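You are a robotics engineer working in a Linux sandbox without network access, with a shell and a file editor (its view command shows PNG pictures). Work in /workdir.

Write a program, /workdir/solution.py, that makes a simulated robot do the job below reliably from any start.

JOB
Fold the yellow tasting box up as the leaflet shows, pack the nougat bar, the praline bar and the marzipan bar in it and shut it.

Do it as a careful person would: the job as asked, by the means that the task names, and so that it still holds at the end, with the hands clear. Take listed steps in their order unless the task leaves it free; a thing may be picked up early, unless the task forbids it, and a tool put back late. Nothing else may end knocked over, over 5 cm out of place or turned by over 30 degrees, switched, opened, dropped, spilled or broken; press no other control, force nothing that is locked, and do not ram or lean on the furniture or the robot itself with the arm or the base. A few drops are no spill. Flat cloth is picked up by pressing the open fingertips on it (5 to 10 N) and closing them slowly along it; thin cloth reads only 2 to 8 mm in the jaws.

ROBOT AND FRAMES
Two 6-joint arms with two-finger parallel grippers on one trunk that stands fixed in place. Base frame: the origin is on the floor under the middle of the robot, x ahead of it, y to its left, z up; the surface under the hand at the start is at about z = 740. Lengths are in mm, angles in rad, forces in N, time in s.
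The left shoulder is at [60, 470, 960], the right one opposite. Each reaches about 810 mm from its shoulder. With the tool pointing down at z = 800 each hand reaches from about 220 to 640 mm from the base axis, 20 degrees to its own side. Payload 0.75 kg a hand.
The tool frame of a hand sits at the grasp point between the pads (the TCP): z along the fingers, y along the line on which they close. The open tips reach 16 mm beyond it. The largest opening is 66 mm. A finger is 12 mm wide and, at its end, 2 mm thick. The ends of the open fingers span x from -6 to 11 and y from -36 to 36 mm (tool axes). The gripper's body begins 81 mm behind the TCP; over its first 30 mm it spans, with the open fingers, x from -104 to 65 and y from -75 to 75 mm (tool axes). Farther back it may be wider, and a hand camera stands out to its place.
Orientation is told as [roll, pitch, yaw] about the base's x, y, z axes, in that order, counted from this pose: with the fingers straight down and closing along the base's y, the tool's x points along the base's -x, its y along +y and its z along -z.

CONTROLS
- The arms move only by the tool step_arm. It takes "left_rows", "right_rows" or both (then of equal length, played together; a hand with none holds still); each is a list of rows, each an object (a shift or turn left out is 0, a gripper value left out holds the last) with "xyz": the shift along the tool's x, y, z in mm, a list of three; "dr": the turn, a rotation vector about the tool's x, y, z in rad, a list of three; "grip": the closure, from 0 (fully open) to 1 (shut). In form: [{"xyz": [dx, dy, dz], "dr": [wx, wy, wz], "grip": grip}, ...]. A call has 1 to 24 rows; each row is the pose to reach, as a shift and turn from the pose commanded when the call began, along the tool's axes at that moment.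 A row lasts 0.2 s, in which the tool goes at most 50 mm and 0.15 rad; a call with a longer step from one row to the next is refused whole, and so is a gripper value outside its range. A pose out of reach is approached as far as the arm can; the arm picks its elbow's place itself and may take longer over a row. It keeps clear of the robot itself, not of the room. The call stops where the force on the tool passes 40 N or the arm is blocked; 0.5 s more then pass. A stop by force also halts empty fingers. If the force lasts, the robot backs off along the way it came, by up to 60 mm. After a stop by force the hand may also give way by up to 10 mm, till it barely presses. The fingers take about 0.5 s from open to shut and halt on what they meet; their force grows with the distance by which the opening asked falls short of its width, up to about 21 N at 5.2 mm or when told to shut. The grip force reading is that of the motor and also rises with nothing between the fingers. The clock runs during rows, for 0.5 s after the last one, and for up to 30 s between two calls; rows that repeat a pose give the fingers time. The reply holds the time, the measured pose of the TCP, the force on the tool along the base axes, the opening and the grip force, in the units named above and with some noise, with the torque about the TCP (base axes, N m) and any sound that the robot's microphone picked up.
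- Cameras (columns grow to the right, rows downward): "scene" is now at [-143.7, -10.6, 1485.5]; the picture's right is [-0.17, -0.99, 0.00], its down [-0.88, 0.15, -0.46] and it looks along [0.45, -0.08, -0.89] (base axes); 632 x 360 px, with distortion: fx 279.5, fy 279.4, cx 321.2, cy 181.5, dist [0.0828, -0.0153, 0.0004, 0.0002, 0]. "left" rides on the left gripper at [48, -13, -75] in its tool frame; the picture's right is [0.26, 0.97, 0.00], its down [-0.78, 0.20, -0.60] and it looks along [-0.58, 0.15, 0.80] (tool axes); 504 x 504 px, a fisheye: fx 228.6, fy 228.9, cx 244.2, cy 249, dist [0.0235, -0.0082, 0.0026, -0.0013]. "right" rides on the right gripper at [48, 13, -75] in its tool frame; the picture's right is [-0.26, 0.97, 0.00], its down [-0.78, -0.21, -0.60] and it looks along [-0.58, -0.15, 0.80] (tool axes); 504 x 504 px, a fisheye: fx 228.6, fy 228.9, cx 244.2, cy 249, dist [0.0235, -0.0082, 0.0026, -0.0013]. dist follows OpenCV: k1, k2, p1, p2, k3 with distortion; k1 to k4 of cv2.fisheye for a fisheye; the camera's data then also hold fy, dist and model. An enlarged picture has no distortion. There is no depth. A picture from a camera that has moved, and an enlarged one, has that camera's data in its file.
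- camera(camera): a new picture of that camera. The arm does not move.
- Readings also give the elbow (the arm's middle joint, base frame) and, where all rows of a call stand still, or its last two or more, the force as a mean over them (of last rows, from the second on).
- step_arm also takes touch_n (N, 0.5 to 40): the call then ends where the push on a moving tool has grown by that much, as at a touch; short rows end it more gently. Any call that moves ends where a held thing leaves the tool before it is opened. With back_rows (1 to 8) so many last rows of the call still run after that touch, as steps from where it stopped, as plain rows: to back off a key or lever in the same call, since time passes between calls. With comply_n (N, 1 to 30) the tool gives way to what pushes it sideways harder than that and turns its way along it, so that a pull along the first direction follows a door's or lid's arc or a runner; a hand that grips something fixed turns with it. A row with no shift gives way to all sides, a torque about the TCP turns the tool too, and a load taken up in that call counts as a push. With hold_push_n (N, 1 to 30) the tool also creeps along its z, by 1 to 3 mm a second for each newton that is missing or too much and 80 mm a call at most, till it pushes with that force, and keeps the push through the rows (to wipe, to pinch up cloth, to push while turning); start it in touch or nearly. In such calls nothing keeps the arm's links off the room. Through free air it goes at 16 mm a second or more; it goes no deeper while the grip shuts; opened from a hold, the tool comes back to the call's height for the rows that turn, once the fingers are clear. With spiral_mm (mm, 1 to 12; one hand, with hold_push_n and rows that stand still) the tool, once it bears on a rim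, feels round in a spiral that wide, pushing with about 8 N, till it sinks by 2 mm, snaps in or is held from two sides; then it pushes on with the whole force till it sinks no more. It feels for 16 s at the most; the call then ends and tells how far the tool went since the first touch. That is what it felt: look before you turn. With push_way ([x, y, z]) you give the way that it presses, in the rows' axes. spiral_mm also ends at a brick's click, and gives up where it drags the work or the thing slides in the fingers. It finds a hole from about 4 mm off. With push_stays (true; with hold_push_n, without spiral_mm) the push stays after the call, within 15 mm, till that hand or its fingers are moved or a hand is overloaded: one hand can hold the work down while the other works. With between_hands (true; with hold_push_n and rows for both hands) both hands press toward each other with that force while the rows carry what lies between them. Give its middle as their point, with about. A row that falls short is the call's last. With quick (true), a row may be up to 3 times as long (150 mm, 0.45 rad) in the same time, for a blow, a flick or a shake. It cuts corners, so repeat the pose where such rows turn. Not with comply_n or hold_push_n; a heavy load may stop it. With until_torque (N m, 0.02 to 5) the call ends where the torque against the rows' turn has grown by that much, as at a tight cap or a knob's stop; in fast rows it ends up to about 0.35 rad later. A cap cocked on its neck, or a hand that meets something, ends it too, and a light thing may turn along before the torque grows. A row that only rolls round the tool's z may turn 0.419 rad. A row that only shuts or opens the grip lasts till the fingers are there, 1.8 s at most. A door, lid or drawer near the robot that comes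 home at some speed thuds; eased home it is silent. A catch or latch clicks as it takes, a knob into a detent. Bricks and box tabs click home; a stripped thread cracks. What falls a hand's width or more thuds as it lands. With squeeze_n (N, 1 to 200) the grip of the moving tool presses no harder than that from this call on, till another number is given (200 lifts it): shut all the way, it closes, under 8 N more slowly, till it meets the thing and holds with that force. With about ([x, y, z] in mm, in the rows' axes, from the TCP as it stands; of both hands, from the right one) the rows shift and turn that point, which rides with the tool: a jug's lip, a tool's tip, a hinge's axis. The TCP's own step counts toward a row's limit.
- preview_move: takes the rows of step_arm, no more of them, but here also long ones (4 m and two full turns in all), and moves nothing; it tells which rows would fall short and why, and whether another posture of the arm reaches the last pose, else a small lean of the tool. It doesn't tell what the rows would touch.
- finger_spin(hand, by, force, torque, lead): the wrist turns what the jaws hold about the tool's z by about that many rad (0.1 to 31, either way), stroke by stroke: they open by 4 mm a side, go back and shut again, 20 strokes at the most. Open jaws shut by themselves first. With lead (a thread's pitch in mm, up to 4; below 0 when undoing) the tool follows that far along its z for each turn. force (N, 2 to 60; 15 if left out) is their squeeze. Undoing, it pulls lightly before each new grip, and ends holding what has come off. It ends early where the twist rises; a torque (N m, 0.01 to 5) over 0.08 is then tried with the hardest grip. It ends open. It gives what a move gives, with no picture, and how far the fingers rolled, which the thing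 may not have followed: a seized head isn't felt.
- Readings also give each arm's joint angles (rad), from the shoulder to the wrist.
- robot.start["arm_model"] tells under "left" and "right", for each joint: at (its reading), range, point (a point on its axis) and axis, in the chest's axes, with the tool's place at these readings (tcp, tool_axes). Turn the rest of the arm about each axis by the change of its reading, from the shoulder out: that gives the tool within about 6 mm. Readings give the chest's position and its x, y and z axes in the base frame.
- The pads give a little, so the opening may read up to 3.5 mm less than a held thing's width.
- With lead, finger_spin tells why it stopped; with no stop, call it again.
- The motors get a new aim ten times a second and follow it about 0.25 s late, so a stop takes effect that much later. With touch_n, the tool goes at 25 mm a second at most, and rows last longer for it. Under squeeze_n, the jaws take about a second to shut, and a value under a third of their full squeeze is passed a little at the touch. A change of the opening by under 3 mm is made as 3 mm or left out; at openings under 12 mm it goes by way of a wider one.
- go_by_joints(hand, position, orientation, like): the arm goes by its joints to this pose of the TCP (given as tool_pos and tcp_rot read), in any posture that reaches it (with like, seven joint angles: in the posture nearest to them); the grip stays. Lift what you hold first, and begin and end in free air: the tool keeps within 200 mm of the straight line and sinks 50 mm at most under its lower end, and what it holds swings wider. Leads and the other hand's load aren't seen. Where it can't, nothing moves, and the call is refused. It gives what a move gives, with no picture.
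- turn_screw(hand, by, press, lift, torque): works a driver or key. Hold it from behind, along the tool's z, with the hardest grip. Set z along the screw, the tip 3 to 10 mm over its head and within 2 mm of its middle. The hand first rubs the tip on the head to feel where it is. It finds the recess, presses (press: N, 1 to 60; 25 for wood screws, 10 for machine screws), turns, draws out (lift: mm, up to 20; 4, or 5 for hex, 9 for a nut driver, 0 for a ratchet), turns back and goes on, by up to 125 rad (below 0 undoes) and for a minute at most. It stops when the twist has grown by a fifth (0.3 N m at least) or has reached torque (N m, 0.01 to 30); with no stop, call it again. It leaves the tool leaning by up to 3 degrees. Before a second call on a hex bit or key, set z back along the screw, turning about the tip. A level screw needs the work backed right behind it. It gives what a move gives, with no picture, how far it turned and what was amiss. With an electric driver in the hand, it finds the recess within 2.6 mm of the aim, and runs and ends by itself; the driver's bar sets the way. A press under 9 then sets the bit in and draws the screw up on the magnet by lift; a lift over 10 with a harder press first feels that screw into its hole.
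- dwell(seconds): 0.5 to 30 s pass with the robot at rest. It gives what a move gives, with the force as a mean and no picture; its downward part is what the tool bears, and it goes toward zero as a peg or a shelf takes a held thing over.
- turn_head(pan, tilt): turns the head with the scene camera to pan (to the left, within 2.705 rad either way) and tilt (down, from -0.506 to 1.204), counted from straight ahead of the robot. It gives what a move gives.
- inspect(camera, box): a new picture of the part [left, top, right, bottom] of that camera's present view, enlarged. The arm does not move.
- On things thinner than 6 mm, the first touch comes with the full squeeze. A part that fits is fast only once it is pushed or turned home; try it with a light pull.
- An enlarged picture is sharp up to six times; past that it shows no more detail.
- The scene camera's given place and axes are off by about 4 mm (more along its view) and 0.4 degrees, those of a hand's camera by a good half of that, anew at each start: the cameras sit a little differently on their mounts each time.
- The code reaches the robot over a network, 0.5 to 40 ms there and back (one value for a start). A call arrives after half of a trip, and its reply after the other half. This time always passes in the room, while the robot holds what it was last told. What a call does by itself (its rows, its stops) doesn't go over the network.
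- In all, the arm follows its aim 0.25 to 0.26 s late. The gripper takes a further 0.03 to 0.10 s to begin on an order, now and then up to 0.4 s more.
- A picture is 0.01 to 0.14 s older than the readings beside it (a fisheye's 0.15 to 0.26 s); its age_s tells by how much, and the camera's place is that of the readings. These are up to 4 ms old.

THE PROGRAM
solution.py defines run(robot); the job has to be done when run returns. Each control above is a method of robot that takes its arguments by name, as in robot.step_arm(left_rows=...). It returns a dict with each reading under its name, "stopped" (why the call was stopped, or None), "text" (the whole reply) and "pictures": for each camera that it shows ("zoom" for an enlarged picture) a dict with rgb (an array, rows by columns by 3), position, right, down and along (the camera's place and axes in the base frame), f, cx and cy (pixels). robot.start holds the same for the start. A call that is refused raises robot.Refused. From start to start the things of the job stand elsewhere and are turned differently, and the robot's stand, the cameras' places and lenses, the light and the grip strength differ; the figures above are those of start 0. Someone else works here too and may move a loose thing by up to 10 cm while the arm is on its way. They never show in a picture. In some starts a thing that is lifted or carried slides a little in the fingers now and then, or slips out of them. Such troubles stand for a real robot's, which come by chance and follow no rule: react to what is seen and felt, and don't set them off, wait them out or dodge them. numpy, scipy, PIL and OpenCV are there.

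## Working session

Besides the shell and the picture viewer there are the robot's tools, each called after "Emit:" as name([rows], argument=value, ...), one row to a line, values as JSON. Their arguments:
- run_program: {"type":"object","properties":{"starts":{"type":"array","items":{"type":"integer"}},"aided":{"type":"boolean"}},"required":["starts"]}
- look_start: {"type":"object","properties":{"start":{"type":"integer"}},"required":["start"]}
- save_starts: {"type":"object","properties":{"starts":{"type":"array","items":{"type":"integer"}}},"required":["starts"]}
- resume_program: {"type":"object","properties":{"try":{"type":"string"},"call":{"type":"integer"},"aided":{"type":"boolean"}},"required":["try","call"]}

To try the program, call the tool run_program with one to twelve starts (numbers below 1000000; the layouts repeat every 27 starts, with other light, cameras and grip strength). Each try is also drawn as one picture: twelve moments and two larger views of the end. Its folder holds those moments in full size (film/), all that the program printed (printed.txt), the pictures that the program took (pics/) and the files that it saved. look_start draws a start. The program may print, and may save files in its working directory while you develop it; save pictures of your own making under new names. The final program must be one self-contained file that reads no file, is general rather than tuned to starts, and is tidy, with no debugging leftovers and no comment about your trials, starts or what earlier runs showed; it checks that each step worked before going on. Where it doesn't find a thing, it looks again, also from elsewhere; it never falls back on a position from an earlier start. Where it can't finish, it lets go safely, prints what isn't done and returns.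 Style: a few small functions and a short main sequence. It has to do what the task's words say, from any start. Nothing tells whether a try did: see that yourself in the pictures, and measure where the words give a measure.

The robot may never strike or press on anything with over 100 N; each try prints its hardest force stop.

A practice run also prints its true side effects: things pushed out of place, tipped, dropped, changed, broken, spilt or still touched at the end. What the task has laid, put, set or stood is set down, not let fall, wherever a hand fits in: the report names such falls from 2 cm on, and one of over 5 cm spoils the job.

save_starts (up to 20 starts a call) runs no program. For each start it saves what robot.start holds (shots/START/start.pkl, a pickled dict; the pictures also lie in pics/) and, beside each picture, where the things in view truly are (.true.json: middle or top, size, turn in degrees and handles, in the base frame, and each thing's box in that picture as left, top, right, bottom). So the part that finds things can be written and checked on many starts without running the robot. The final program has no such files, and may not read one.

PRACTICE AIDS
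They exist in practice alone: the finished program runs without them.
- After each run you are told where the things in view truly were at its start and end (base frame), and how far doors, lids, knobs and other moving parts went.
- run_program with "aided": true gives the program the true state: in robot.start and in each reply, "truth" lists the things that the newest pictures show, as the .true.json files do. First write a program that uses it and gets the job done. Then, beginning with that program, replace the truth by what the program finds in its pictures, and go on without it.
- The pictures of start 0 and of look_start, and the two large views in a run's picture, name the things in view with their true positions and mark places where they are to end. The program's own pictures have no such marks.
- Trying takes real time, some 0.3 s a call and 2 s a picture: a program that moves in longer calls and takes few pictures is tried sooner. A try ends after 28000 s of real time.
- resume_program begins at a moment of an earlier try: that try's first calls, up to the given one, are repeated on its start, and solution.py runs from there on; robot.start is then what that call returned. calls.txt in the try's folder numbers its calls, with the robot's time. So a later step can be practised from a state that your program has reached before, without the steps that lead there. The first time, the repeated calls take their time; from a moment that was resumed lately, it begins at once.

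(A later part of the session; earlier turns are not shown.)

```bash
cd /workdir; cat src/f_fold.py
```

```text
# ---------------------------------------------------------------- handling the box

# Places near the rim of the flat blank on which a fingertip may press.
RIM = np.array([*product((-100, 100), range(-75, 76, 25), [2]), *product((-90, 90), (145, 175), [2]),
                *product(range(-60, 61, 20), (-85, 195), [2])])


def park(*arms):
    """Lifts the hands together and takes them out of the scene camera's way."""
    rig, homes = arms[0].rig, {arm: hand_pose([300, -400 * arm.side, 980], -Z, Y) for arm in arms}
    for aside in 0, 12, 24, 24:
        low, paths = min(arm.aim()[2, 3] for arm in arms) - TABLE, {}
        for arm in arms:
            here = arm.aim()
            lift = np.clip(TABLE + 200 - here[2, 3], 0, max(0, 90 - low)) * Z
            away = unit(([420, -300 * arm.side, 0] - here[:3, 3]) * [1, 1, 0])
            paths[arm] = arm.line([here] * (aside == 0) + [shift(lift + aside * away) @ here], 120)
        try:
            rig.play(paths)
            require(max(arm.lag() for arm in arms) < 25, "a hand is caught")
            rig.play({arm: arm.swing(home) for arm, home in homes.items()})
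            break
        except Trouble:
            for arm in arms:
                arm.take_readings()
    for arm in arms:
        if arm.unsure:
            arm.set_command()


def approach(arm, pose, gap):
    arm.travel(pose, gap, rest=1)
    look(arm)


def offset(box, goal):
    """How far the box is from a pose, in mm and in degrees."""
    return np.linalg.norm(goal[:2, 3] - box.pose[:2, 3]), np.degrees(rotvec(goal @ inv(box.pose))[2])


def follow_rim(arm, ways, angle):
    """The place on the moving blank's rim that suits the arm best and the hand's poses on it, or None."""
    points = np.array([apply(way, RIM) for way in ways])
    stretch = np.linalg.norm(points[..., :2] - [280, -550 * arm.side], axis=2)
    for best in (stretch + 3 * np.maximum(abs(points[..., 0] - 395) - 80, 0)).max(0).argsort()[:6]:
        poses = [shift(point) @ spin(Z, a + abs(angle) / 3 * arm.side) @ hand_pose(0 * Z, lean(23, 90 * arm.side), Y)
                 for point, a in zip(points[:, best], np.linspace(-angle / 2, angle / 2, len(ways)))]
        if within_reach(np.array([solve(arm.side, pose) for pose in poses])):
            return RIM[best], poses
    return None


def shove(rig, goal):
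    """Slides the flat blank to a pose under the fingertips, turning it 65 degrees at most."""
    box, paths = rig.box, {}
    step = apply(goal, MIDDLE) - apply(box.pose, MIDDLE)
    angle = np.clip(offset(box, goal)[1], -65, 65) * (np.linalg.norm(step) < 60)
    ways = [shift(t * step) @ box.pose @ spin(Z, t * angle, MIDDLE)
            for t in np.linspace(0, 1, 3 + int(np.linalg.norm(step) / 12 + abs(angle) / 5))]
    tracks = {arm: track for arm in rig.arms if (track := follow_rim(arm, ways, angle))}
    require(tracks, "the blank is out of reach")
    for arm, (spot, poses) in tracks.items():
        approach(arm, shift(55 * Z) @ poses[0], 0)
        poses[0][:3, 3] = apply(box.pose, spot)
    rig.play({arm: arm.line([shift(9 * Z) @ poses[0]]) for arm, (_, poses) in tracks.items()})
    rig.play({arm: arm.line(poses[:1], 25, -11 * Z) for arm, (_, poses) in tracks.items()})
    for arm, (_, poses) in tracks.items():
        arm.feel_card()
        steps = np.diff(poses, axis=0)[:, :3, 3]
        paths[arm] = [arm.line([pose], forces=2.5 * step / (np.linalg.norm(step) + 2) - 11 * Z)[-1]
                      for pose, step in zip(poses[1:], steps)]
    rig.play(paths)
    box.pose = ways[-1]


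def take_box(rig):
    """Pinches the locked front wall or, before that, a side; gives the arm."""
    box = rig.box
    if box.locked:
        arm, grip = rig.right, hand_pose([0, -58, 17], -Z - 0.2 * X, -Y)
    else:
        arm = rig.left if box.angles["left side"] > 60 else rig.right
        grip = hand_pose([83 * arm.side, -25, 19], -Z, -X)
    approach(arm, shift(70 * Z) @ box.pose @ grip, 36)
    arm.move(box.pose @ grip)
    arm.jaws(0, rows=6, squeeze_n=8)
    require(1 < arm.gap() < 13, "the wall is not in the hand")
    return arm


def release(arm):
    arm.jaws(arm.gap() + 22, squeeze_n=200)
    arm.rise(80)


def rock_back(rig):
    """Rocks the box from its lid back onto its base, by the inside of the front wall."""
    def at(angle):
        return hand_pose(apply(rig.box.pose @ spin(X, angle, crease("back wall")[0]), 162 * Y), lean(25, 90), Y)

    approach(rig.right, shift(40 * Z) @ at(90), 0)
    rig.right.move(*map(at, range(100, 156, 11)), speed=40, rest=3)
    rig.box.lid_down = False


def slide(rig, goal):
    """Takes a step toward a pose: the box is put on its base, or moved flat, or moved by a wall."""
    box = rig.box
    if box.lid_down:
        rock_back(rig)
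    elif box.angles["right side"] < 60:
        shove(rig, goal)
    else:
        arm = take_box(rig)
        arm.move(*[between(box.pose, goal, t) @ inv(box.pose) @ arm.aim() for t in np.linspace(0, 1, 6)], speed=60)
        arm.settle()
        box.pose = goal
        release(arm)


def hold(arm, x, y, tilt=30, force=17, propped=False):
    """Presses the box onto the table with the shut fingertips; while it is propped up, a look would mislead."""
    at = arm.rig.box.hands(lean(tilt, 90 + 90 * arm.side), -X)
    arm.travel(at(x, y, 65), 0, rest=1)
    if not propped:
        look(arm)
    arm.move(at(x, y, 12), at(x, y, 2))
    arm.press(-force * Z)
    if not propped:
        arm.feel_card()


class Finger:
    """The outer finger of an open hand, placed by its tip's distance out from a crease and its height."""

    def __init__(self, arm, name, tilt=48, along=0):
        point, axis = crease(name)
        self.arm, self.box, self.name, self.tilt = arm, arm.rig.box, name, tilt
        self.origin, self.out = point * [1, 1, 0] + along * axis, np.cross(Z, axis)
        self.flip = -1 if self.out[0] > 0.5 else 1

    def part(self, gap=66):
        return (gap / 2 + 0.5) * self.flip * Y

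    def at(self, distance, height, gap=66):
        at = self.box.hands(-self.vector(90 - self.tilt), self.flip * self.out, self.part(gap))
        return at(self.origin + distance * self.out + height * Z)

    def place(self):
        """The tip's distance and height as they are."""
        tip = apply(inv(self.box.pose) @ self.arm.pose(), self.part()) - self.origin
        return tip @ self.out, tip[2]

    def vector(self, degrees):
        return np.cos(np.radians(degrees)) * self.out + np.sin(np.radians(degrees)) * Z

    def behind(self, degrees, radius, gap=66):
        """The pose in which the tip touches the back of a panel that is folded so far."""
        point = radius * self.vector(degrees) + CARD / 2 * (Z + self.vector(degrees - 90))
        return self.at(point @ self.out, point[2], gap)

    def move(self, poses, forces=((0, 0, 0),), speed=50):
        """Goes through the poses, pushing with forces that are given in the box's frame."""
        self.arm.move(*poses, forces=[self.box.way(force) for force in forces], part=self.part(), speed=speed)

    def land(self, distance):
        """Comes down close over the table and looks."""
        self.arm.travel(self.at(distance + 3, 55), 66)
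        self.arm.move(self.at(distance, 13), rest=1)
        look(self.arm)

    def feel_table(self, distance):
        """Comes down gently; gives the height at which the tip rests."""
        self.move([self.at(distance, -1)], speed=15)
        return self.place()[1]

    def slide_under(self, distance, height):
        """Goes in level and clear of the table, on which the leaning finger would jam."""
        self.move([self.at(self.place()[0], height), self.at(distance, height)], speed=25)
        self.arm.settle()

    def pry(self, edge, lever, angles):
        """Lifts flat card by the tip's friction on its edge, round a hinge that is `lever` away."""
        self.land(edge + 10)
        self.move([self.at(edge, self.feel_table(edge + 6) - 2.5)], [-3 * self.out], 20)
        self.move([self.at(edge, 5)], [-3 * self.out], 6)
        require(self.place()[0] < edge + 4, "the finger has not reached the card")
        arc = [(lever - 1) * self.vector(a) for a in angles]
        self.move([self.at(edge - lever + p @ self.out, 1 + p[2]) for p in arc],
                  [0.7 * self.vector(a + 90) - 3 * self.vector(a) for a in angles], 60)

    def sweep(self, top, radius, seconds):
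        """Bends the panel that lies on the finger to `top` degrees and holds it there, so that it keeps a bend."""
        for force in 4, 7, 10, 13:
            self.move([self.at(radius - 4, 15)], [force * Z])
            if self.place()[1] > 11:
                break
        self.arm.track([self.at(radius - 4, 14, gap) for gap in (52, 38, 24)], 3 * Z, (52, 38, 24))
        self.arm.track([self.behind(a, radius, 24) for a in [*range(55, top - 8, 15), top, top]])
        self.arm.rig.call("dwell", seconds=seconds)
        self.box.angles[self.name] = 0.58 * top
        self.arm.move(self.at(-5, radius + 5, 24), self.at(12, 44, 24), self.at(40, 62, 24))


# ---------------------------------------------------------------- folding

# Where the box stands for the steps: with its lid away from the robot, or to the left.
NEAR, ACROSS = on_table(370, 0, -90), on_table(385, -55)
# While the jaws roll the front wall: the inner fingertip's y and z in the box's frame, its push along both, the opening.
ROLL = np.array([(-78, 58, 0, 0, 44), (-63, 61, 0.4, 0, 44), (-51, 56, 0.4, -2, 44), (-44, 47, 0, -4, 44),
                 (-42, 38, -0.5, -5, 44), (-42, 31, -1, -5, 44), (-44, 25, -2, -5, 42), (-47, 20, -2, -4, 36)])
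# While the shut fingers guide the flap in: their tips' y and z and their push along both.
GUIDING = np.array([(-80, 53, 0, 0), (-64, 53, 2, 1), (-54, 51, 2.5, 1), (-47, 49, 2, 0.5), (-46, 48, 2, 0)])
# The angles of the back wall, the lid and the hand, and how far up the lid it pushes.
CLOSING = [(55, 5, 50, 70), (78, 12, 50, 65), (88, 32, 45, 60), (90, 50, 36, 57), (90, 58, 30, 56), (90, 66, 28, 60)]


def fold_side(rig, arm):
    """Folds up the side by that arm. The flat blank is first tipped up, which lets the fingers under."""
    other, name = rig.other(arm), arm.name + " side"
    finger = Finger(arm, name)
    if rig.box.angles[other.name + " side"] < 40:
        hold(other, -103 * arm.side, 0, 18, 13)
        lifter = Finger(arm, name, 18)
        lifter.pry(37, 200, [*range(4, 52, 6), 52, *range(46, 12, -6)])
        lifter.move([lifter.at(55, 55)])
        arm.travel(finger.at(55, 55))
        finger.move([finger.at(50, 10)], speed=80)
        finger.slide_under(26, 7)
        other.rise(35)
        hold(other, -38 * arm.side, 20, 25, propped=True)
        rig.box.angles.update({name: 11, other.name + " side": 15})
        look(arm, 8)
    else:
        hold(other, -38 * arm.side, 20)
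        finger.land(50)
        finger.slide_under(24, finger.feel_table(48) + 2.5)
    finger.sweep(141, 27, 15)


def fold_ear(rig, arm, end):
    """Pinches an ear from above and twists it far in; end is -1 at the front and 1 at the back."""
    box, side, name = rig.box, arm.name + " side", f"{arm.name} {'front' if end < 0 else 'back'} ear"

    def at(angle, height=99):
        point = [arm.side * height, end * (92 - 0.21 * (height - 99)), CARD / 2]
        return (box.frames()[side] @ spin(crease(name)[1], angle, crease(name)[0])
                @ hand_pose(point, [-arm.side, 0.21 * end, 0], end * arm.side * Z))

    hold(rig.other(arm), -38 * arm.side, -20 * end)
    first = max(box.angles[name] + np.arange(0, 17, 4), key=lambda a: min(leeway(solve(arm.side, at(a)) - arm.error), 0.08))
    approach(arm, at(first, 140), 30)
    arm.move(at(first))
    arm.jaws(0, squeeze_n=200)
    require(1 < arm.gap() < 6, f"the {name} is not in the hand")
    box.angles.update({side: 86, name: 84})
    arm.move(*map(at, np.linspace(first, 165, 9)[1:]), speed=100, rest=10)
    box.angles[side] = 90
    arm.move(*map(at, np.linspace(165, 88, 5)[1:]), speed=100)
    arm.jaws(20)
    arm.move(at(88, 150))
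    box.angles[side] = 83


def front_place(arm):
    """The place at which the hand just fits between the robot and the flat front wall."""
    pose = hand_pose([290, 0, TABLE], lean(35, 0), -X)
    read = links(arm.side, solve(arm.side, pose) - arm.error)[-1]
    return on_table(419 + apply(pose - read, BODY[0])[0], 0, -90)


def raise_front(rig):
    """Lifts the box by a side to get a finger under the front wall, and bends that up."""
    left, finger = take_box(rig), Finger(rig.right, "front wall", 18, 12)
    finger.land(88)
    held = left.aim()
    left.move(shift(33 * Z) @ held)
    finger.move([finger.at(85, 9)], speed=25)
    rig.right.settle()
    finger.tilt = 35
    finger.move([finger.at(66, 5)], speed=35)
    require(finger.place()[0] < 74, "the finger has not got under the front wall")
    left.move(shift(12 * Z) @ held)
    release(left)
    hold(left, -25, 25, propped=True)
    finger.tilt = 33
    arc = ((8, 55), (16, 38), (35, 29), (55, 27), (75, 27), (97, 27))
    finger.move([finger.behind(*step) for step in arc],
                [2.2 * finger.vector(a + 90) - np.cos(np.radians(a)) * finger.out for a, _ in arc])
    rig.call("dwell", seconds=1)
    finger.move([finger.at(20, 25), finger.at(62, 22)], speed=80)
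    rig.box.angles.update({"front wall": 48, "wall top": 5})


def face_front(rig, most):
    """Measures the front wall and the inner wall with the right hand's camera, which sees them from the end."""
    rig.right.travel(rig.box.hands(-Z - 0.36 * X, -Y)(45, -40, 100), 40, rest=1)
    look(rig.right, ranges={"front wall": range(20, 95, 2), "inner wall": range(0, most, 8)})


def ready_to_roll(box):
    return min(box.angles["front wall"], box.angles["inner wall"]) >= 28


def bend_inner_wall(rig):
    """Pinches the inner wall above its crease and bends it inward, so that it will hook over the ears.

    That pushes the front wall down, so it is raised again by the same pinch.
    """
    box, right = rig.box, rig.right

    def at(wall, inner, reach=9):
        point = [45, -61.5, CARD / 2] + 43 * lean(90 + wall, -90) + reach * lean(90 + inner, -90)
        return box.hands(lean(90 - max(inner, 65), 90) - 0.36 * X, -Y)(point)

    hold(rig.left, -25, 25)
    face_front(rig, 70)
    if not ready_to_roll(box):
        angles = box.angles["front wall"], box.angles["front wall"] + box.angles["wall top"] + box.angles["inner wall"]
        right.move(shift(20 * Z) @ at(*angles, 59), at(*angles, 54), at(*angles))
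        right.settle()
        right.jaws(0, squeeze_n=200)
        require(1 < right.gap() < 6, "the inner wall is not in the hand")
        right.move(at(45, 85), at(40, 105), at(34, 126), forces=[-5 * Z, -7 * Z, -7 * Z], speed=50, rest=10)
        right.move(at(55, 112), at(80, 118), at(48, 100))
        right.jaws(30)
        right.move(at(48, 100, 54))
        box.angles.update({"front wall": 45, "inner wall": 47})
        face_front(rig, 70)
    require(ready_to_roll(box), "the front does not stay bent")


def hold_front(arm, x, y, heading):
    """Lays the broad side of the shut fingers on the front wall, with the tips beyond it."""
    at = arm.rig.box.hands(lean(62, heading), -lean(90, heading))
    approach(arm, at([x, y, 80] - 30 * lean(90, heading)), 0)
    arm.move(at(x, y, 52), at(x, y, 42))
    arm.settle()


def roll_front(rig):
    """Rolls the inner wall over the ears between the jaws, and keeps it pinched."""
    box, right, at = rig.box, rig.right, rig.box.hands(-Z - 0.2 * X, -Y)
    hold(rig.left, -25, 25)
    face_front(rig, 165)
    if box.angles["front wall"] < 75:
        edge = apply(inv(box.pose) @ box.frames()["inner wall"], -139.5 * Y)
        right.move(at(45, -132, 95), at(45, -129, min(edge[2] - 8, 58)), gaps=44)
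        right.track([at(45, y - gap / 2, z) for y, z, _, _, gap in ROLL], [box.way(0, *f) for f in ROLL[:, 2:4]], ROLL[:, 4])
    else:
        right.move(at(45, -54, 60), at(45, -54, 20))
    for number, height in enumerate((16, 9, 13, 9)):
        right.move(at(45, -55, height + 3), at(45, -57, height), forces=-2 * Z, gaps=[22, 0], rest=6)
        if number and right.gap() < 10.5:
            break
    require(6 < right.gap() < 18, "the inner wall has not come down")
    box.angles.update({**LOCKED, "wall top": 70, "inner wall": 110})


def click_front(rig, y):
    """Presses on the pinched wall with the left hand, while the pinch is varied; tells whether its tabs clicked."""
    box, left, clicks = rig.box, rig.left, rig.clicks
    left.move(left.aim(), left.aim() @ shift(-70 * Z), shift(0, 90, 20) @ left.aim() @ shift(-70 * Z), speed=120)
    left.travel(box.hands(lean(62, 18), -X)(-170, -70, 85))
    hold_front(left, -40, y, 18)
    for force, squeeze in (14, 8), (17, 4), (2, 200), (18, 200), (21, 3):
        rig.right.jaws(0, squeeze_n=squeeze)
        left.press(box.way(0, force / 12, -force))
        if rig.clicks > clicks:
            return True
    rig.right.jaws(0, squeeze_n=200)
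    return False


def lock_front(rig):
    """Rolls the front wall and presses it home. The jaws then open wide, since a wall that springs back would wedge them."""
    box = rig.box
    try:
        roll_front(rig)
        box.locked = any(click_front(rig, y) for y in (-47, -50, -44))
    finally:
        rig.right.jaws(36 if box.locked else 66, squeeze_n=200)
    require(box.locked, "the tabs have not clicked")
    box.angles.update(LOCKED)


def bend_on_lid(rig, arm, name, top, spot, heading):
    """Bends a wing or the flap, while the other hand has rocked the box onto its lid and presses that down."""
    box, other, finger = rig.box, rig.other(arm), Finger(arm, name)
    at = box.hands(lean(33, heading), lean(90, heading) * (1 if heading > 135 else -1))

    def arc(first, last):
        return [at(apply(spin(X, a, crease("back wall")[0]), [*spot, 2])) for a in np.linspace(first, last, 5)]

    arm.travel(finger.at(84, 55), 66)
    approach(other, arc(70, 13)[0], 0)
    other.move(*arc(70, 13), speed=50)
    finger.move([finger.at(80, 13), finger.at(30, 13), finger.at(12, 5)])
    arm.settle()
    other.move(*arc(13, 0), speed=50)
    other.press(-14 * Z)
    box.lid_down, box.angles[name] = True, max(box.angles[name], 24)
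    look(arm, 10)
    finger.move([finger.at(14, 1)], [-Z])
    finger.sweep(top, 22, 5)


def on_lid(wall, lid, reach=85, off=0):
    """A point on the lid's outer face and the way to push there, both in the box's frame."""
    shape = Box(np.eye(4))
    shape.angles.update({"back wall": wall, "lid": lid})
    frame = shape.frames()["lid"]
    return apply(frame, [0, 99.7 + reach, -off]), frame[:3, 2]


def raise_back(rig):
    """Tips the tray to get the left hand under the lid, and pushes the back wall upright by the lid."""
    box, left, right, at = rig.box, rig.left, take_box(rig), rig.box.hands(lean(50, -90), Y)
    points, ways = zip(*[on_lid(wall, wall / 20, 70) for wall in (30, 45, 60, 75, 88)])
    approach(left, at(0, 270, 90), 0)
    held = right.aim()
    right.move(box.pose @ spin(X, 14, -63 * Y) @ inv(box.pose) @ held)
    left.move(at(0, 260, 20), at(0, 218, 20))
    right.move(held)
    right.jaws(0, squeeze_n=200)
    right.press(box.way(0, 2, -10))
    left.move(at(0, 195, 25), *[at(p) for p in points], forces=[0 * Z] + [2 * box.way(w) for w in ways], speed=70, rest=5)
    left.move(*[at(p) for p in points[:1:-1]], at(on_lid(45, 0, off=35)[0]), at(0, 240, 120))
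    box.angles.update({"back wall": 39, "lid": 2})
    release(right)


def shut_lid(rig):
    """The left hand brings the lid over and backs the box; the right guides the flap in behind the front wall."""
    box, left, right = rig.box, rig.left, rig.right
    guide = box.hands(lean(24, 90), Y, 1.7 * Y)

    def pusher(wall, lid, tilt, reach, off=0):
        return box.hands(lean(tilt, -90), Y, -33 * Y)(on_lid(wall, lid, reach, off)[0])

    def push(steps, wall, lid):
        left.move(*[pusher(*step) for step in steps], part=-33 * Y, speed=60, rest=1,
                  forces=[2.5 * box.way(on_lid(*step[:2])[1]) for step in steps])
        box.angles.update({"back wall": wall, "lid": lid})

    hold_front(right, 0, -43, 90)
    right.press(box.way(0, 4, -14))
    approach(left, box.hands(lean(50, -90), Y)(0, 270, 90), 66)
    left.move(pusher(30, 0, 50, 130, 15), pusher(35, 0, 50, 75, 10))
    push(CLOSING[:3], 87, 35)
    look(left)
    push(CLOSING[3:5], 90, 60)
    right.move(right.aim(), shift(10 * Z) @ right.aim() @ shift(-40 * Z), shift(box.way(0, -95, 80)) @ right.aim())
    push(CLOSING[5:], 90, 67)
    right.travel(guide(0, -150, 90))
    right.move(guide(0, -92, 53), rest=1)
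    look(right)
    right.track([guide(0, y, z) for y, z in GUIDING[:, :2]], [box.way(0, *force) for force in GUIDING[:, 2:]])
    start = left.aim()
    left.press(box.way(0, -3, -6), 16)
    right.move(guide(0, -60, 49), speed=8)
    right.move(guide(0, -90, 70))
    left.move(shift(-21 * Z) @ start, forces=box.way(0, -1, -7), rest=10)
    box.angles.update({"back wall": 88, "lid": 93, "lid flap": 86})
```

```bash
cd /workdir; cat src/h_main.py; sed -n 1,205p src/d_box.py
```

```text
# ---------------------------------------------------------------- the job

def find_box(rig):
    park(*rig.arms)
    rig.play({arm: arm.swing(hand_pose([420, -130 * arm.side, 860], lean(20, 90 * arm.side), Y)) for arm in rig.arms})
    rig.feel_friction()
    for arm in rig.arms:
        picture = rig.call("camera", camera=arm.name)["pictures"][arm.name]
        arm.mount = find_mount(picture, inv(arm.read_pose()) @ camera_pose(picture), 66)
    park(*rig.arms)
    rig.call("turn_head", pan=0, tilt=0.9)
    rig.scene = rig.call("camera", camera="scene")["pictures"]["scene"]
    rig.box = Box(on_table(450, 0))
    search_box(scene_view(rig), rig.box)
    survey(rig)


def let_go(rig):
    """Eases off, opens the jaws that may hold something and draws the hands back along their fingers."""
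    for arm in rig.arms:
        with suppress(Trouble):
            arm.move(arm.pose())
            arm.jaws((arm.gap() + 26) * (arm.gap() > 1.5), squeeze_n=200)
    for arm in rig.arms:
        with suppress(Trouble):
            arm.move(shift(15 * Z) @ arm.aim() @ shift(-30 * Z))


def attempt(rig, action, *arguments):
    """Runs an action, takes the hands away and tells whether it ran to its end."""
    try:
        action(rig, *arguments)
        return True
    except Trouble as why:
        print(f"{action.__name__}: {why}")
        let_go(rig)
        return False
    finally:
        park(*rig.arms)


def set_out(rig, goal, slack=10):
    """Brings the box to within so many mm of a pose on the table."""
    rig.place = goal
    for _ in range(8):
        distance, angle = offset(rig.box, goal)
        if distance < slack and abs(angle) < 2 + slack / 5 and not rig.box.lid_down:
            return
        attempt(rig, slide, goal)
        survey(rig)
    raise Trouble("the box cannot be brought into place")


def persist(rig, action, *arguments, ranges=None, done=lambda: True):
    """Repeats an action until it has run through and the box, measured anew, shows it done."""
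    for slack in 35, 20, 10, 10:
        set_out(rig, rig.place, slack)
        finished = attempt(rig, action, *arguments)
        survey(rig, ranges)
        if finished and done():
            return
    raise Trouble(f"{action.__name__} has failed four times")


def fold(rig, name, least, action, *arguments):
    """Persists until a crease stays folded by at least so many degrees."""
    persist(rig, action, *arguments, ranges={name: range(0, 116, 3)}, done=lambda: rig.box.angles[name] >= least)


def clear_table(rig):
    """Puts aside the bars that lie where the box will be worked on."""
    for name in WRAPPERS:
        for _ in range(5):
            bar = locate_bar(rig, name)
            if not in_the_way(*apply(bar, BAR).T[:2]).any():
                break
            attempt(rig, put_aside, name, bar, free_spot(scene_view(rig), bar[:3, 3], in_the_way))
        else:
            raise Trouble(f"the {name} bar cannot be put aside")


def make_room(rig, bar):
    """Keeps the box in reach and far enough from a bar that lies beside it for a finger to get between."""
    x, y, _ = apply(inv(rig.box.pose), bar[:3, 3])
    if 75 < abs(x) < 122 and abs(y) < 100:
        set_out(rig, on_table(NEAR[0, 3], bar[1, 3] + 145 * np.sign(x), -90))
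    else:
        set_out(rig, rig.place, 30)


def lay_out(rig):
    clear_table(rig)
    set_out(rig, NEAR)
    clear_table(rig)


def fold_sides(rig):
    for arm in rig.right, rig.left:
        fold(rig, arm.name + " side", 76, fold_side, arm)


def fold_ears(rig):
    for arm in rig.left, rig.right:
        for end, name in (-1, "front"), (1, "back"):
            fold(rig, f"{arm.name} {name} ear", 75, fold_ear, arm, end)


def fold_front(rig):
    set_out(rig, front_place(rig.right))
    fold(rig, "front wall", 30, raise_front)
    persist(rig, bend_inner_wall)
    persist(rig, lock_front)


def fold_back(rig):
    clear_table(rig)
    set_out(rig, ACROSS)
    fold(rig, "back wall", 28, raise_back)


def fold_lid(rig):
    set_out(rig, ACROSS, 20)
    fold(rig, "lid flap", 40, bend_on_lid, rig.left, "lid flap", 95, (0, 162), 90)
    for arm, slack, spot, heading in (rig.left, 10, (30, 156), 165), (rig.right, 20, (14, 156), 28):
        set_out(rig, shift(-8 * X) @ NEAR, slack)
        fold(rig, arm.name + " lid wing", 82, bend_on_lid, arm, arm.name + " lid wing", 155, spot, heading)


def fill(rig):
    """Goes on till each bar has been set down in the box and is seen to lie there."""
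    bars, placed = {name: locate_bar(rig, name) for name in WRAPPERS}, {}
    slots = dict(zip(sorted(bars, key=lambda name: bars[name][1, 3]), (45, 0, -45)))
    for number in range(18):
        waiting = [name for name in slots if not (packed(rig.box, bars[name]) and (placed.get(name) or number > 9))]
        if not waiting:
            return
        name = waiting[0]
        make_room(rig, bars[name])
        placed[name] = attempt(rig, put_in, name, bars[name], slots[name])
        rig.place = NEAR if placed[name] else rig.place
        survey(rig)
        bars = {name: locate_bar(rig, name) for name in WRAPPERS}
    raise Trouble("not all bars are in the box")


def shut(rig):
    set_out(rig, ACROSS)
    persist(rig, shut_lid, ranges={"back wall": range(40, 91, 5), "lid": range(15, 101, 5)},
            done=lambda: rig.box.angles["lid"] >= 85)


STEPS = find_box, lay_out, fold_sides, fold_ears, fold_front, fold_back, fold_lid, fill, shut


def run(robot):
    rig = Rig(robot)
    for number, step in enumerate(STEPS):
        try:
            step(rig)
        except Trouble as why:
            let_go(rig)
            with suppress(Trouble):
                park(*rig.arms)
            print(f"Stopped: {why}. Not done: {', '.join(s.__name__.replace('_', ' ') for s in STEPS[number:])}.")
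            return
    print("The box is folded, packed and shut.")


# ---------------------------------------------------------------- the box

# The box's frame lies on the table under the middle of the base, x to its right side and y to
# its lid. Each panel has its parent and its outline in the flat blank, counter-clockwise; the
# outline's last two corners are the ends of its crease.
CARD = 3.0
PANELS = {
    "base": (None, [(-81.5, -61.5), (81.5, -61.5), (81.5, 61.5), (-81.5, 61.5)]),
    "front wall": ("base", [(-82.5, -98.5), (82.5, -98.5), (82.5, -61.5), (-82.5, -61.5)]),
    "wall top": ("front wall", [(-78.5, -104.8), (78.5, -104.8), (78.5, -98.5), (-78.5, -98.5)]),
    "inner wall": ("wall top", [(-75.5, -139.5), (-62.5, -139.5), (-61, -142.5), (-28.5, -142.5), (-27, -139.5),
                                (27, -139.5), (28.5, -142.5), (61, -142.5), (62.5, -139.5), (75.5, -139.5),
                                (78.5, -104.8), (-78.5, -104.8)]),
    "back wall": ("base", [(82.5, 99.7), (-82.5, 99.7), (-82.5, 61.5), (82.5, 61.5)]),
    "lid": ("back wall", [(77.5, 211.6), (-77.5, 211.6), (-77.5, 99.7), (77.5, 99.7)]),
    "lid flap": ("lid", [(60.5, 242), (-60.5, 242), (-72.5, 211.6), (72.5, 211.6)]),
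    "right side": ("base", [(118.3, -58.3), (118.3, 59.3), (81.5, 59.3), (81.5, -58.3)]),
    "right front ear": ("right side", [(84, -104.8), (106, -104.8), (116, -85), (116, -58.3), (84, -58.3)]),
    "right back ear": ("right side", [(116, 84), (106.5, 103.5), (84, 103.5), (84, 59.3), (116, 59.3)]),
    "right lid wing": ("lid", [(84, 108.3), (89.5, 111.5), (97.5, 121), (105.8, 137.5), (105.8, 195), (76, 206.5), (76, 105.5)]),
}
PANELS.update({name.replace("right", "left"): (parent.replace("right", "left"),
                                               [(-x, y) for x, y in outline[-3::-1] + outline[:-3:-1]])
               for name, (parent, outline) in PANELS.items() if "right" in name})
NAMES = list(PANELS)
LOCKED = {"front wall": 89, "wall top": 88, "inner wall": 91, "left side": 89, "right side": 89, "left front ear": 89,
          "right front ear": 89}
SLOTS = [[(x, -56.5), (x, -52), (x + 36.5, -52), (x + 36.5, -56.5)] for x in (-63, 26.5)]


def crease(name):
    """The middle of a panel's crease in the flat blank, and the axis about which it folds up."""
    a, b = (np.array([x, y, CARD / 2]) for x, y in PANELS[name][1][-2:])
    return (a + b) / 2, unit(b - a)


def lineage(name):
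    return [name] + lineage(PANELS[name][0]) if name else []


def edge_marks():
    """Points along all outlines: their places, directions, panels, and the crease each lies on, if any."""
    marks = []
    for name, outline in [(name, outline) for name, (_, outline) in PANELS.items()] + [("base", s) for s in SLOTS]:
        corners = np.column_stack([outline, np.full(len(outline), CARD / 2)])
        joined = [n for n in NAMES[1:] if name in (n, PANELS[n][0])]
        for a, b in zip(corners, np.roll(corners, -1, 0)):
            count = int(np.linalg.norm(b - a) / 4)
            for t in (np.arange(count) + 0.5) / max(count, 1):
                p = a + t * (b - a)
                on = [n for n in joined if np.linalg.norm(np.cross(p - crease(n)[0], crease(n)[1])) < 2
                      and abs(unit(b - a) @ crease(n)[1]) > 0.99
                      and np.linalg.norm(p - crease(n)[0]) < np.linalg.norm(crease(n)[0][:2] - PANELS[n][1][-1]) + 2]
                marks.append((p, unit(b - a), NAMES.index(name), NAMES.index(on[0]) if on else 0))
    return [np.array(column) for column in zip(*marks)]


MARKS = edge_marks()
MOVES = np.array([[n in lineage(name) for n in NAMES[1:]] for name in NAMES])


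class Box:
    """The box's pose and the angle of each crease in degrees, as far as they are known."""

    def __init__(self, pose):
        self.pose, self.angles = pose, dict.fromkeys(NAMES, 0.0)
        self.locked = False  # the front wall's tabs have clicked
        self.lid_down = False  # pressed on its lid, the box lifts its tray

    def frames(self):
        """For each panel, what takes its points from the flat blank to the robot's frame."""
        point, axis = crease("back wall")
        frames = {"base": self.pose @ spin(axis, -self.angles["back wall"] * self.lid_down, point)}
        for name in NAMES[1:]:
            point, axis = crease(name)
            frames[name] = frames[PANELS[name][0]] @ spin(axis, self.angles[name], point)
        return frames

    def outlines(self):
        """All outline points in the robot's frame, and how the panel of each is turned."""
        frames = np.array(list(self.frames().values()))[MARKS[2]]
        return np.einsum("nij,nj->ni", frames[:, :3, :3], MARKS[0]) + frames[:, :3, 3], frames[:, :3, :3]

    def play(self):
        """How many degrees each crease may be off; one that has not been bent is flat."""
        return [0.01 if abs(self.angles[name]) < 1 or self.locked and name in LOCKED else 5.0 for name in NAMES[1:]]

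    def way(self, *vector):
        """A direction or a force, from the box's frame to the robot's."""
        return self.pose[:3, :3] @ np.ravel(vector)

    def hands(self, along, across, part=(0, 0, 0)):
        """What gives the pose of a hand, turned like this, whose `part` is at a point of the box's frame."""
        return lambda *point: self.pose @ hand_pose(np.ravel(point), along, across, part)

    def visible_edges(self, eye):
        """The outline points of the faces turned to the eye: places, directions, insides, panels."""
        _, directions, panels, creases = MARKS
        points, turns = self.outlines()
        facing = ((eye - points) * turns[:, :, 2]).sum(1) / np.linalg.norm(eye - points, axis=1)
        points = points + np.sign(facing)[:, None] * turns[:, :, 2] * CARD / 2
        folded = np.array(list(self.angles.values()))[creases] > 50
        seen = (np.abs(facing) > 0.12) & ((creases == 0) | (folded & (facing < 0)))
        for i, (frame, (_, outline)) in enumerate(zip(self.frames().values(), PANELS.values())):
            p, e = apply(inv(frame), points) - Z * CARD / 2, apply(inv(frame), eye) - Z * CARD / 2
            t = p[:, 2] / (p[:, 2] - e[2] + 1e-9)
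            hit = p[:, :2] + t[:, None] * (e[:2] - p[:, :2])
            hull = cv2.convexHull(np.float32(outline))[:, 0]
            sides = np.roll(hull, -1, 0) - hull
            inside = ((hit[:, None, 1] - hull[:, 1]) * sides[:, 0] - (hit[:, None, 0] - hull[:, 0]) * sides[:, 1]
                      > -np.linalg.norm(sides, axis=1)).all(1)
            seen &= ~(inside & (t > 0) & (t < 1) & (panels != i))
        tangents = np.einsum("nij,nj->ni", turns, directions)
        return points[seen], tangents[seen], (points + np.cross(turns[:, :, 2], tangents))[seen], panels[seen]


class View:
    """A picture made ready for finding the edges of yellow card."""

    def __init__(self, picture, pose):
        rgb = cv2.GaussianBlur(picture["rgb"].astype(np.float32), (0, 0), 0.7)
        self.picture, self.pose, self.rgb, self.light = picture, pose, rgb, rgb.max(2)
        yellow = np.log((rgb[..., :2].min(2) + 12) / (rgb[..., 2] + 12))
        cast = np.median(np.r_[yellow[(np.abs(yellow) < 0.4) & (self.light > 70)], 0.1])
        self.yellow = np.clip(yellow + np.clip(0.09 - cast, 0, 0.15), 0, 1.1)  # a cool cast is made up for
        self.card = self.yellow > 0.6
        # The dark hands and the bars may hide card, and its cut edges are not yellow.
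        self.wrapper = np.uint8((self.light + 12 > 1.6 * (rgb.min(2) + 12)) & (self.yellow < 0.3))
        other = self.wrapper | (self.light < 0.45 * np.percentile(np.r_[self.light[self.card], 160], 70))
        edge, self.blur = (15, 4) if picture.get("model") == "fisheye" else (1, 2)
        self.hidden = ~self.card & (fill_gaps(other, edge + 20) | fill_gaps(other | self.card, edge))

    def pixels(self, points):
        return project(self.picture, apply(inv(self.pose), points))

    def shape(self, box):
        """The pixels that the box should cover."""
        shape = np.zeros(self.card.shape, np.uint8)
        for frame, (_, outline) in zip(box.frames().values(), PANELS.values()):
            corners = np.column_stack([outline, np.full(len(outline), CARD / 2)])
            rim = np.linspace(corners, np.roll(corners, -1, 0), 8, endpoint=False, axis=1).reshape(-1, 3)
            cv2.fillPoly(shape, [np.int32(self.pixels(apply(frame, rim)).round())], 1)
        return shape > 0

    def misfit(self, box):
        """The area in which the box's shape and the yellow in the picture differ."""
        shape = self.shape(box)
        return ((shape != self.card) & widen(shape, 41) & ~self.hidden).sum()

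    def agrees(self, box, demand=0.45):
        """Whether the box's shape covers the yellow and enough of its free outline lies on edges."""
        shape, m = self.shape(box), self.match(box, 5)
        spots, good = tuple(np.int32(m.pixels.round()).T[::-1]), m.found & (np.abs(m.misses) < 2.5)
        free = widen(~shape, 13)[spots] & (good | ~widen(self.hidden & ~fill_gaps(self.card, 15), 9)[spots])
        return good[free].sum() / (free.sum() + 1) > demand + 1.5 * self.misfit(box) / ((shape & self.card).sum() + 1)

    def match(self, box, reach):
        """For each outline point in view, how far outside of it the card ends in the picture."""
        points, tangents, insides, panels = box.visible_edges(self.pose[:3, 3])
        view = inv(self.pose)
        local = apply(view, points)
        pixels, normals = outward(self.picture, local, tangents @ view[:3, :3].T, apply(view, insides))
        height, width = self.light.shape
        shown = (np.abs(pixels - [width / 2, height / 2]) < [width / 2 - 4, height / 2 - 4]).all(1) & (local[:, 2] > 15)
        require(shown.any(), "the box is not in view")
        points, local, pixels, normals, panels = (a[shown] for a in (points, local, pixels, normals, panels))
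        offsets = np.arange(-reach - 4, reach + 4.1, 0.5)
        line = pixels[:, None] + offsets[:, None] * normals[:, None]
        yellow, light = sample(self.yellow, line), sample(self.light, line)
        hidden = (light[:, 16:] < 0.45 * light[:, :-16]) & (light[:, 16:] < 75) & (yellow[:, 16:] < 0.25)
        hidden |= sample(self.wrapper, line[:, 16:]) > 0
        drop = (yellow[:, 7:-9] - yellow[:, 9:-7]) * (yellow[:, 4:-12] > 0.55) * ~hidden
        misses, strength = peaks(drop, offsets[8:-8], reach)
        slopes = np.stack([((project(self.picture, local + 0.1 * e) - pixels) * normals).sum(1) * 10
                           for e in view[:3, :3].T], 1)
        return SimpleNamespace(points=points, panels=panels, pixels=pixels, slopes=slopes, misses=misses,
                               found=strength > 0.08, covered=(yellow.max(1) < 0.3) & (light.max(1) < 75))


def fit_box(view, box, arm=None, slip=4.0, bend=0.01, rise=0.01, reaches=(20, 12, 8, 5, 3, 3)):
    """Refines the box's pose and angles, and the errors of the arm that bears the camera.

    `slip` tells in mm how far the box may have slid, `rise` how far the camera's height may be off,
    and `bend` in degrees how far each crease may be off.
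    """
    spread = np.r_[slip, slip, rise, np.radians(slip / 3), np.radians(np.broadcast_to(bend, len(NAMES) - 1)), [0.015] * 6]
    prior, total = np.diag(4 / spread ** 2), np.zeros(len(spread))
    for reach in reaches:
        m, frames = view.match(box, reach), box.frames()
        axes = [Z] + [frames[n][:3, :3] @ crease(n)[1] for n in NAMES[1:]]
        pivots = [box.pose[:3, 3]] + [apply(frames[n], crease(n)[0]) for n in NAMES[1:]]
        joints, points = joint_axes(arm.side, arm.read_joints() + arm.error) if arm else np.zeros((2, 6, 3))
        turns = (np.cross(np.r_[axes, -joints], m.points[:, None] - np.r_[pivots, points]) * m.slopes[:, None]).sum(2)
        turns[:, 1:-6] *= MOVES[m.panels] - box.lid_down * MOVES[NAMES.index("back wall")] * 1
        step = robust_step(np.c_[m.slopes, turns], m.misses, 1.0 * m.found, max(reach / 3, 0.8),
                           prior * max(1, reach / 4) ** 2, total)
        total += step
        box.pose = shift(*step[:2], 0) @ turn(Z * step[3], box.pose[:3, 3]) @ box.pose
        for name, change in zip(NAMES[1:], np.degrees(step[4:-6])):
            box.angles[name] += change
        if arm:
            arm.error = arm.error + step[-6:]
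        view.pose = arm.pose() @ arm.mount if arm else shift(-step[2] * Z) @ view.pose
```

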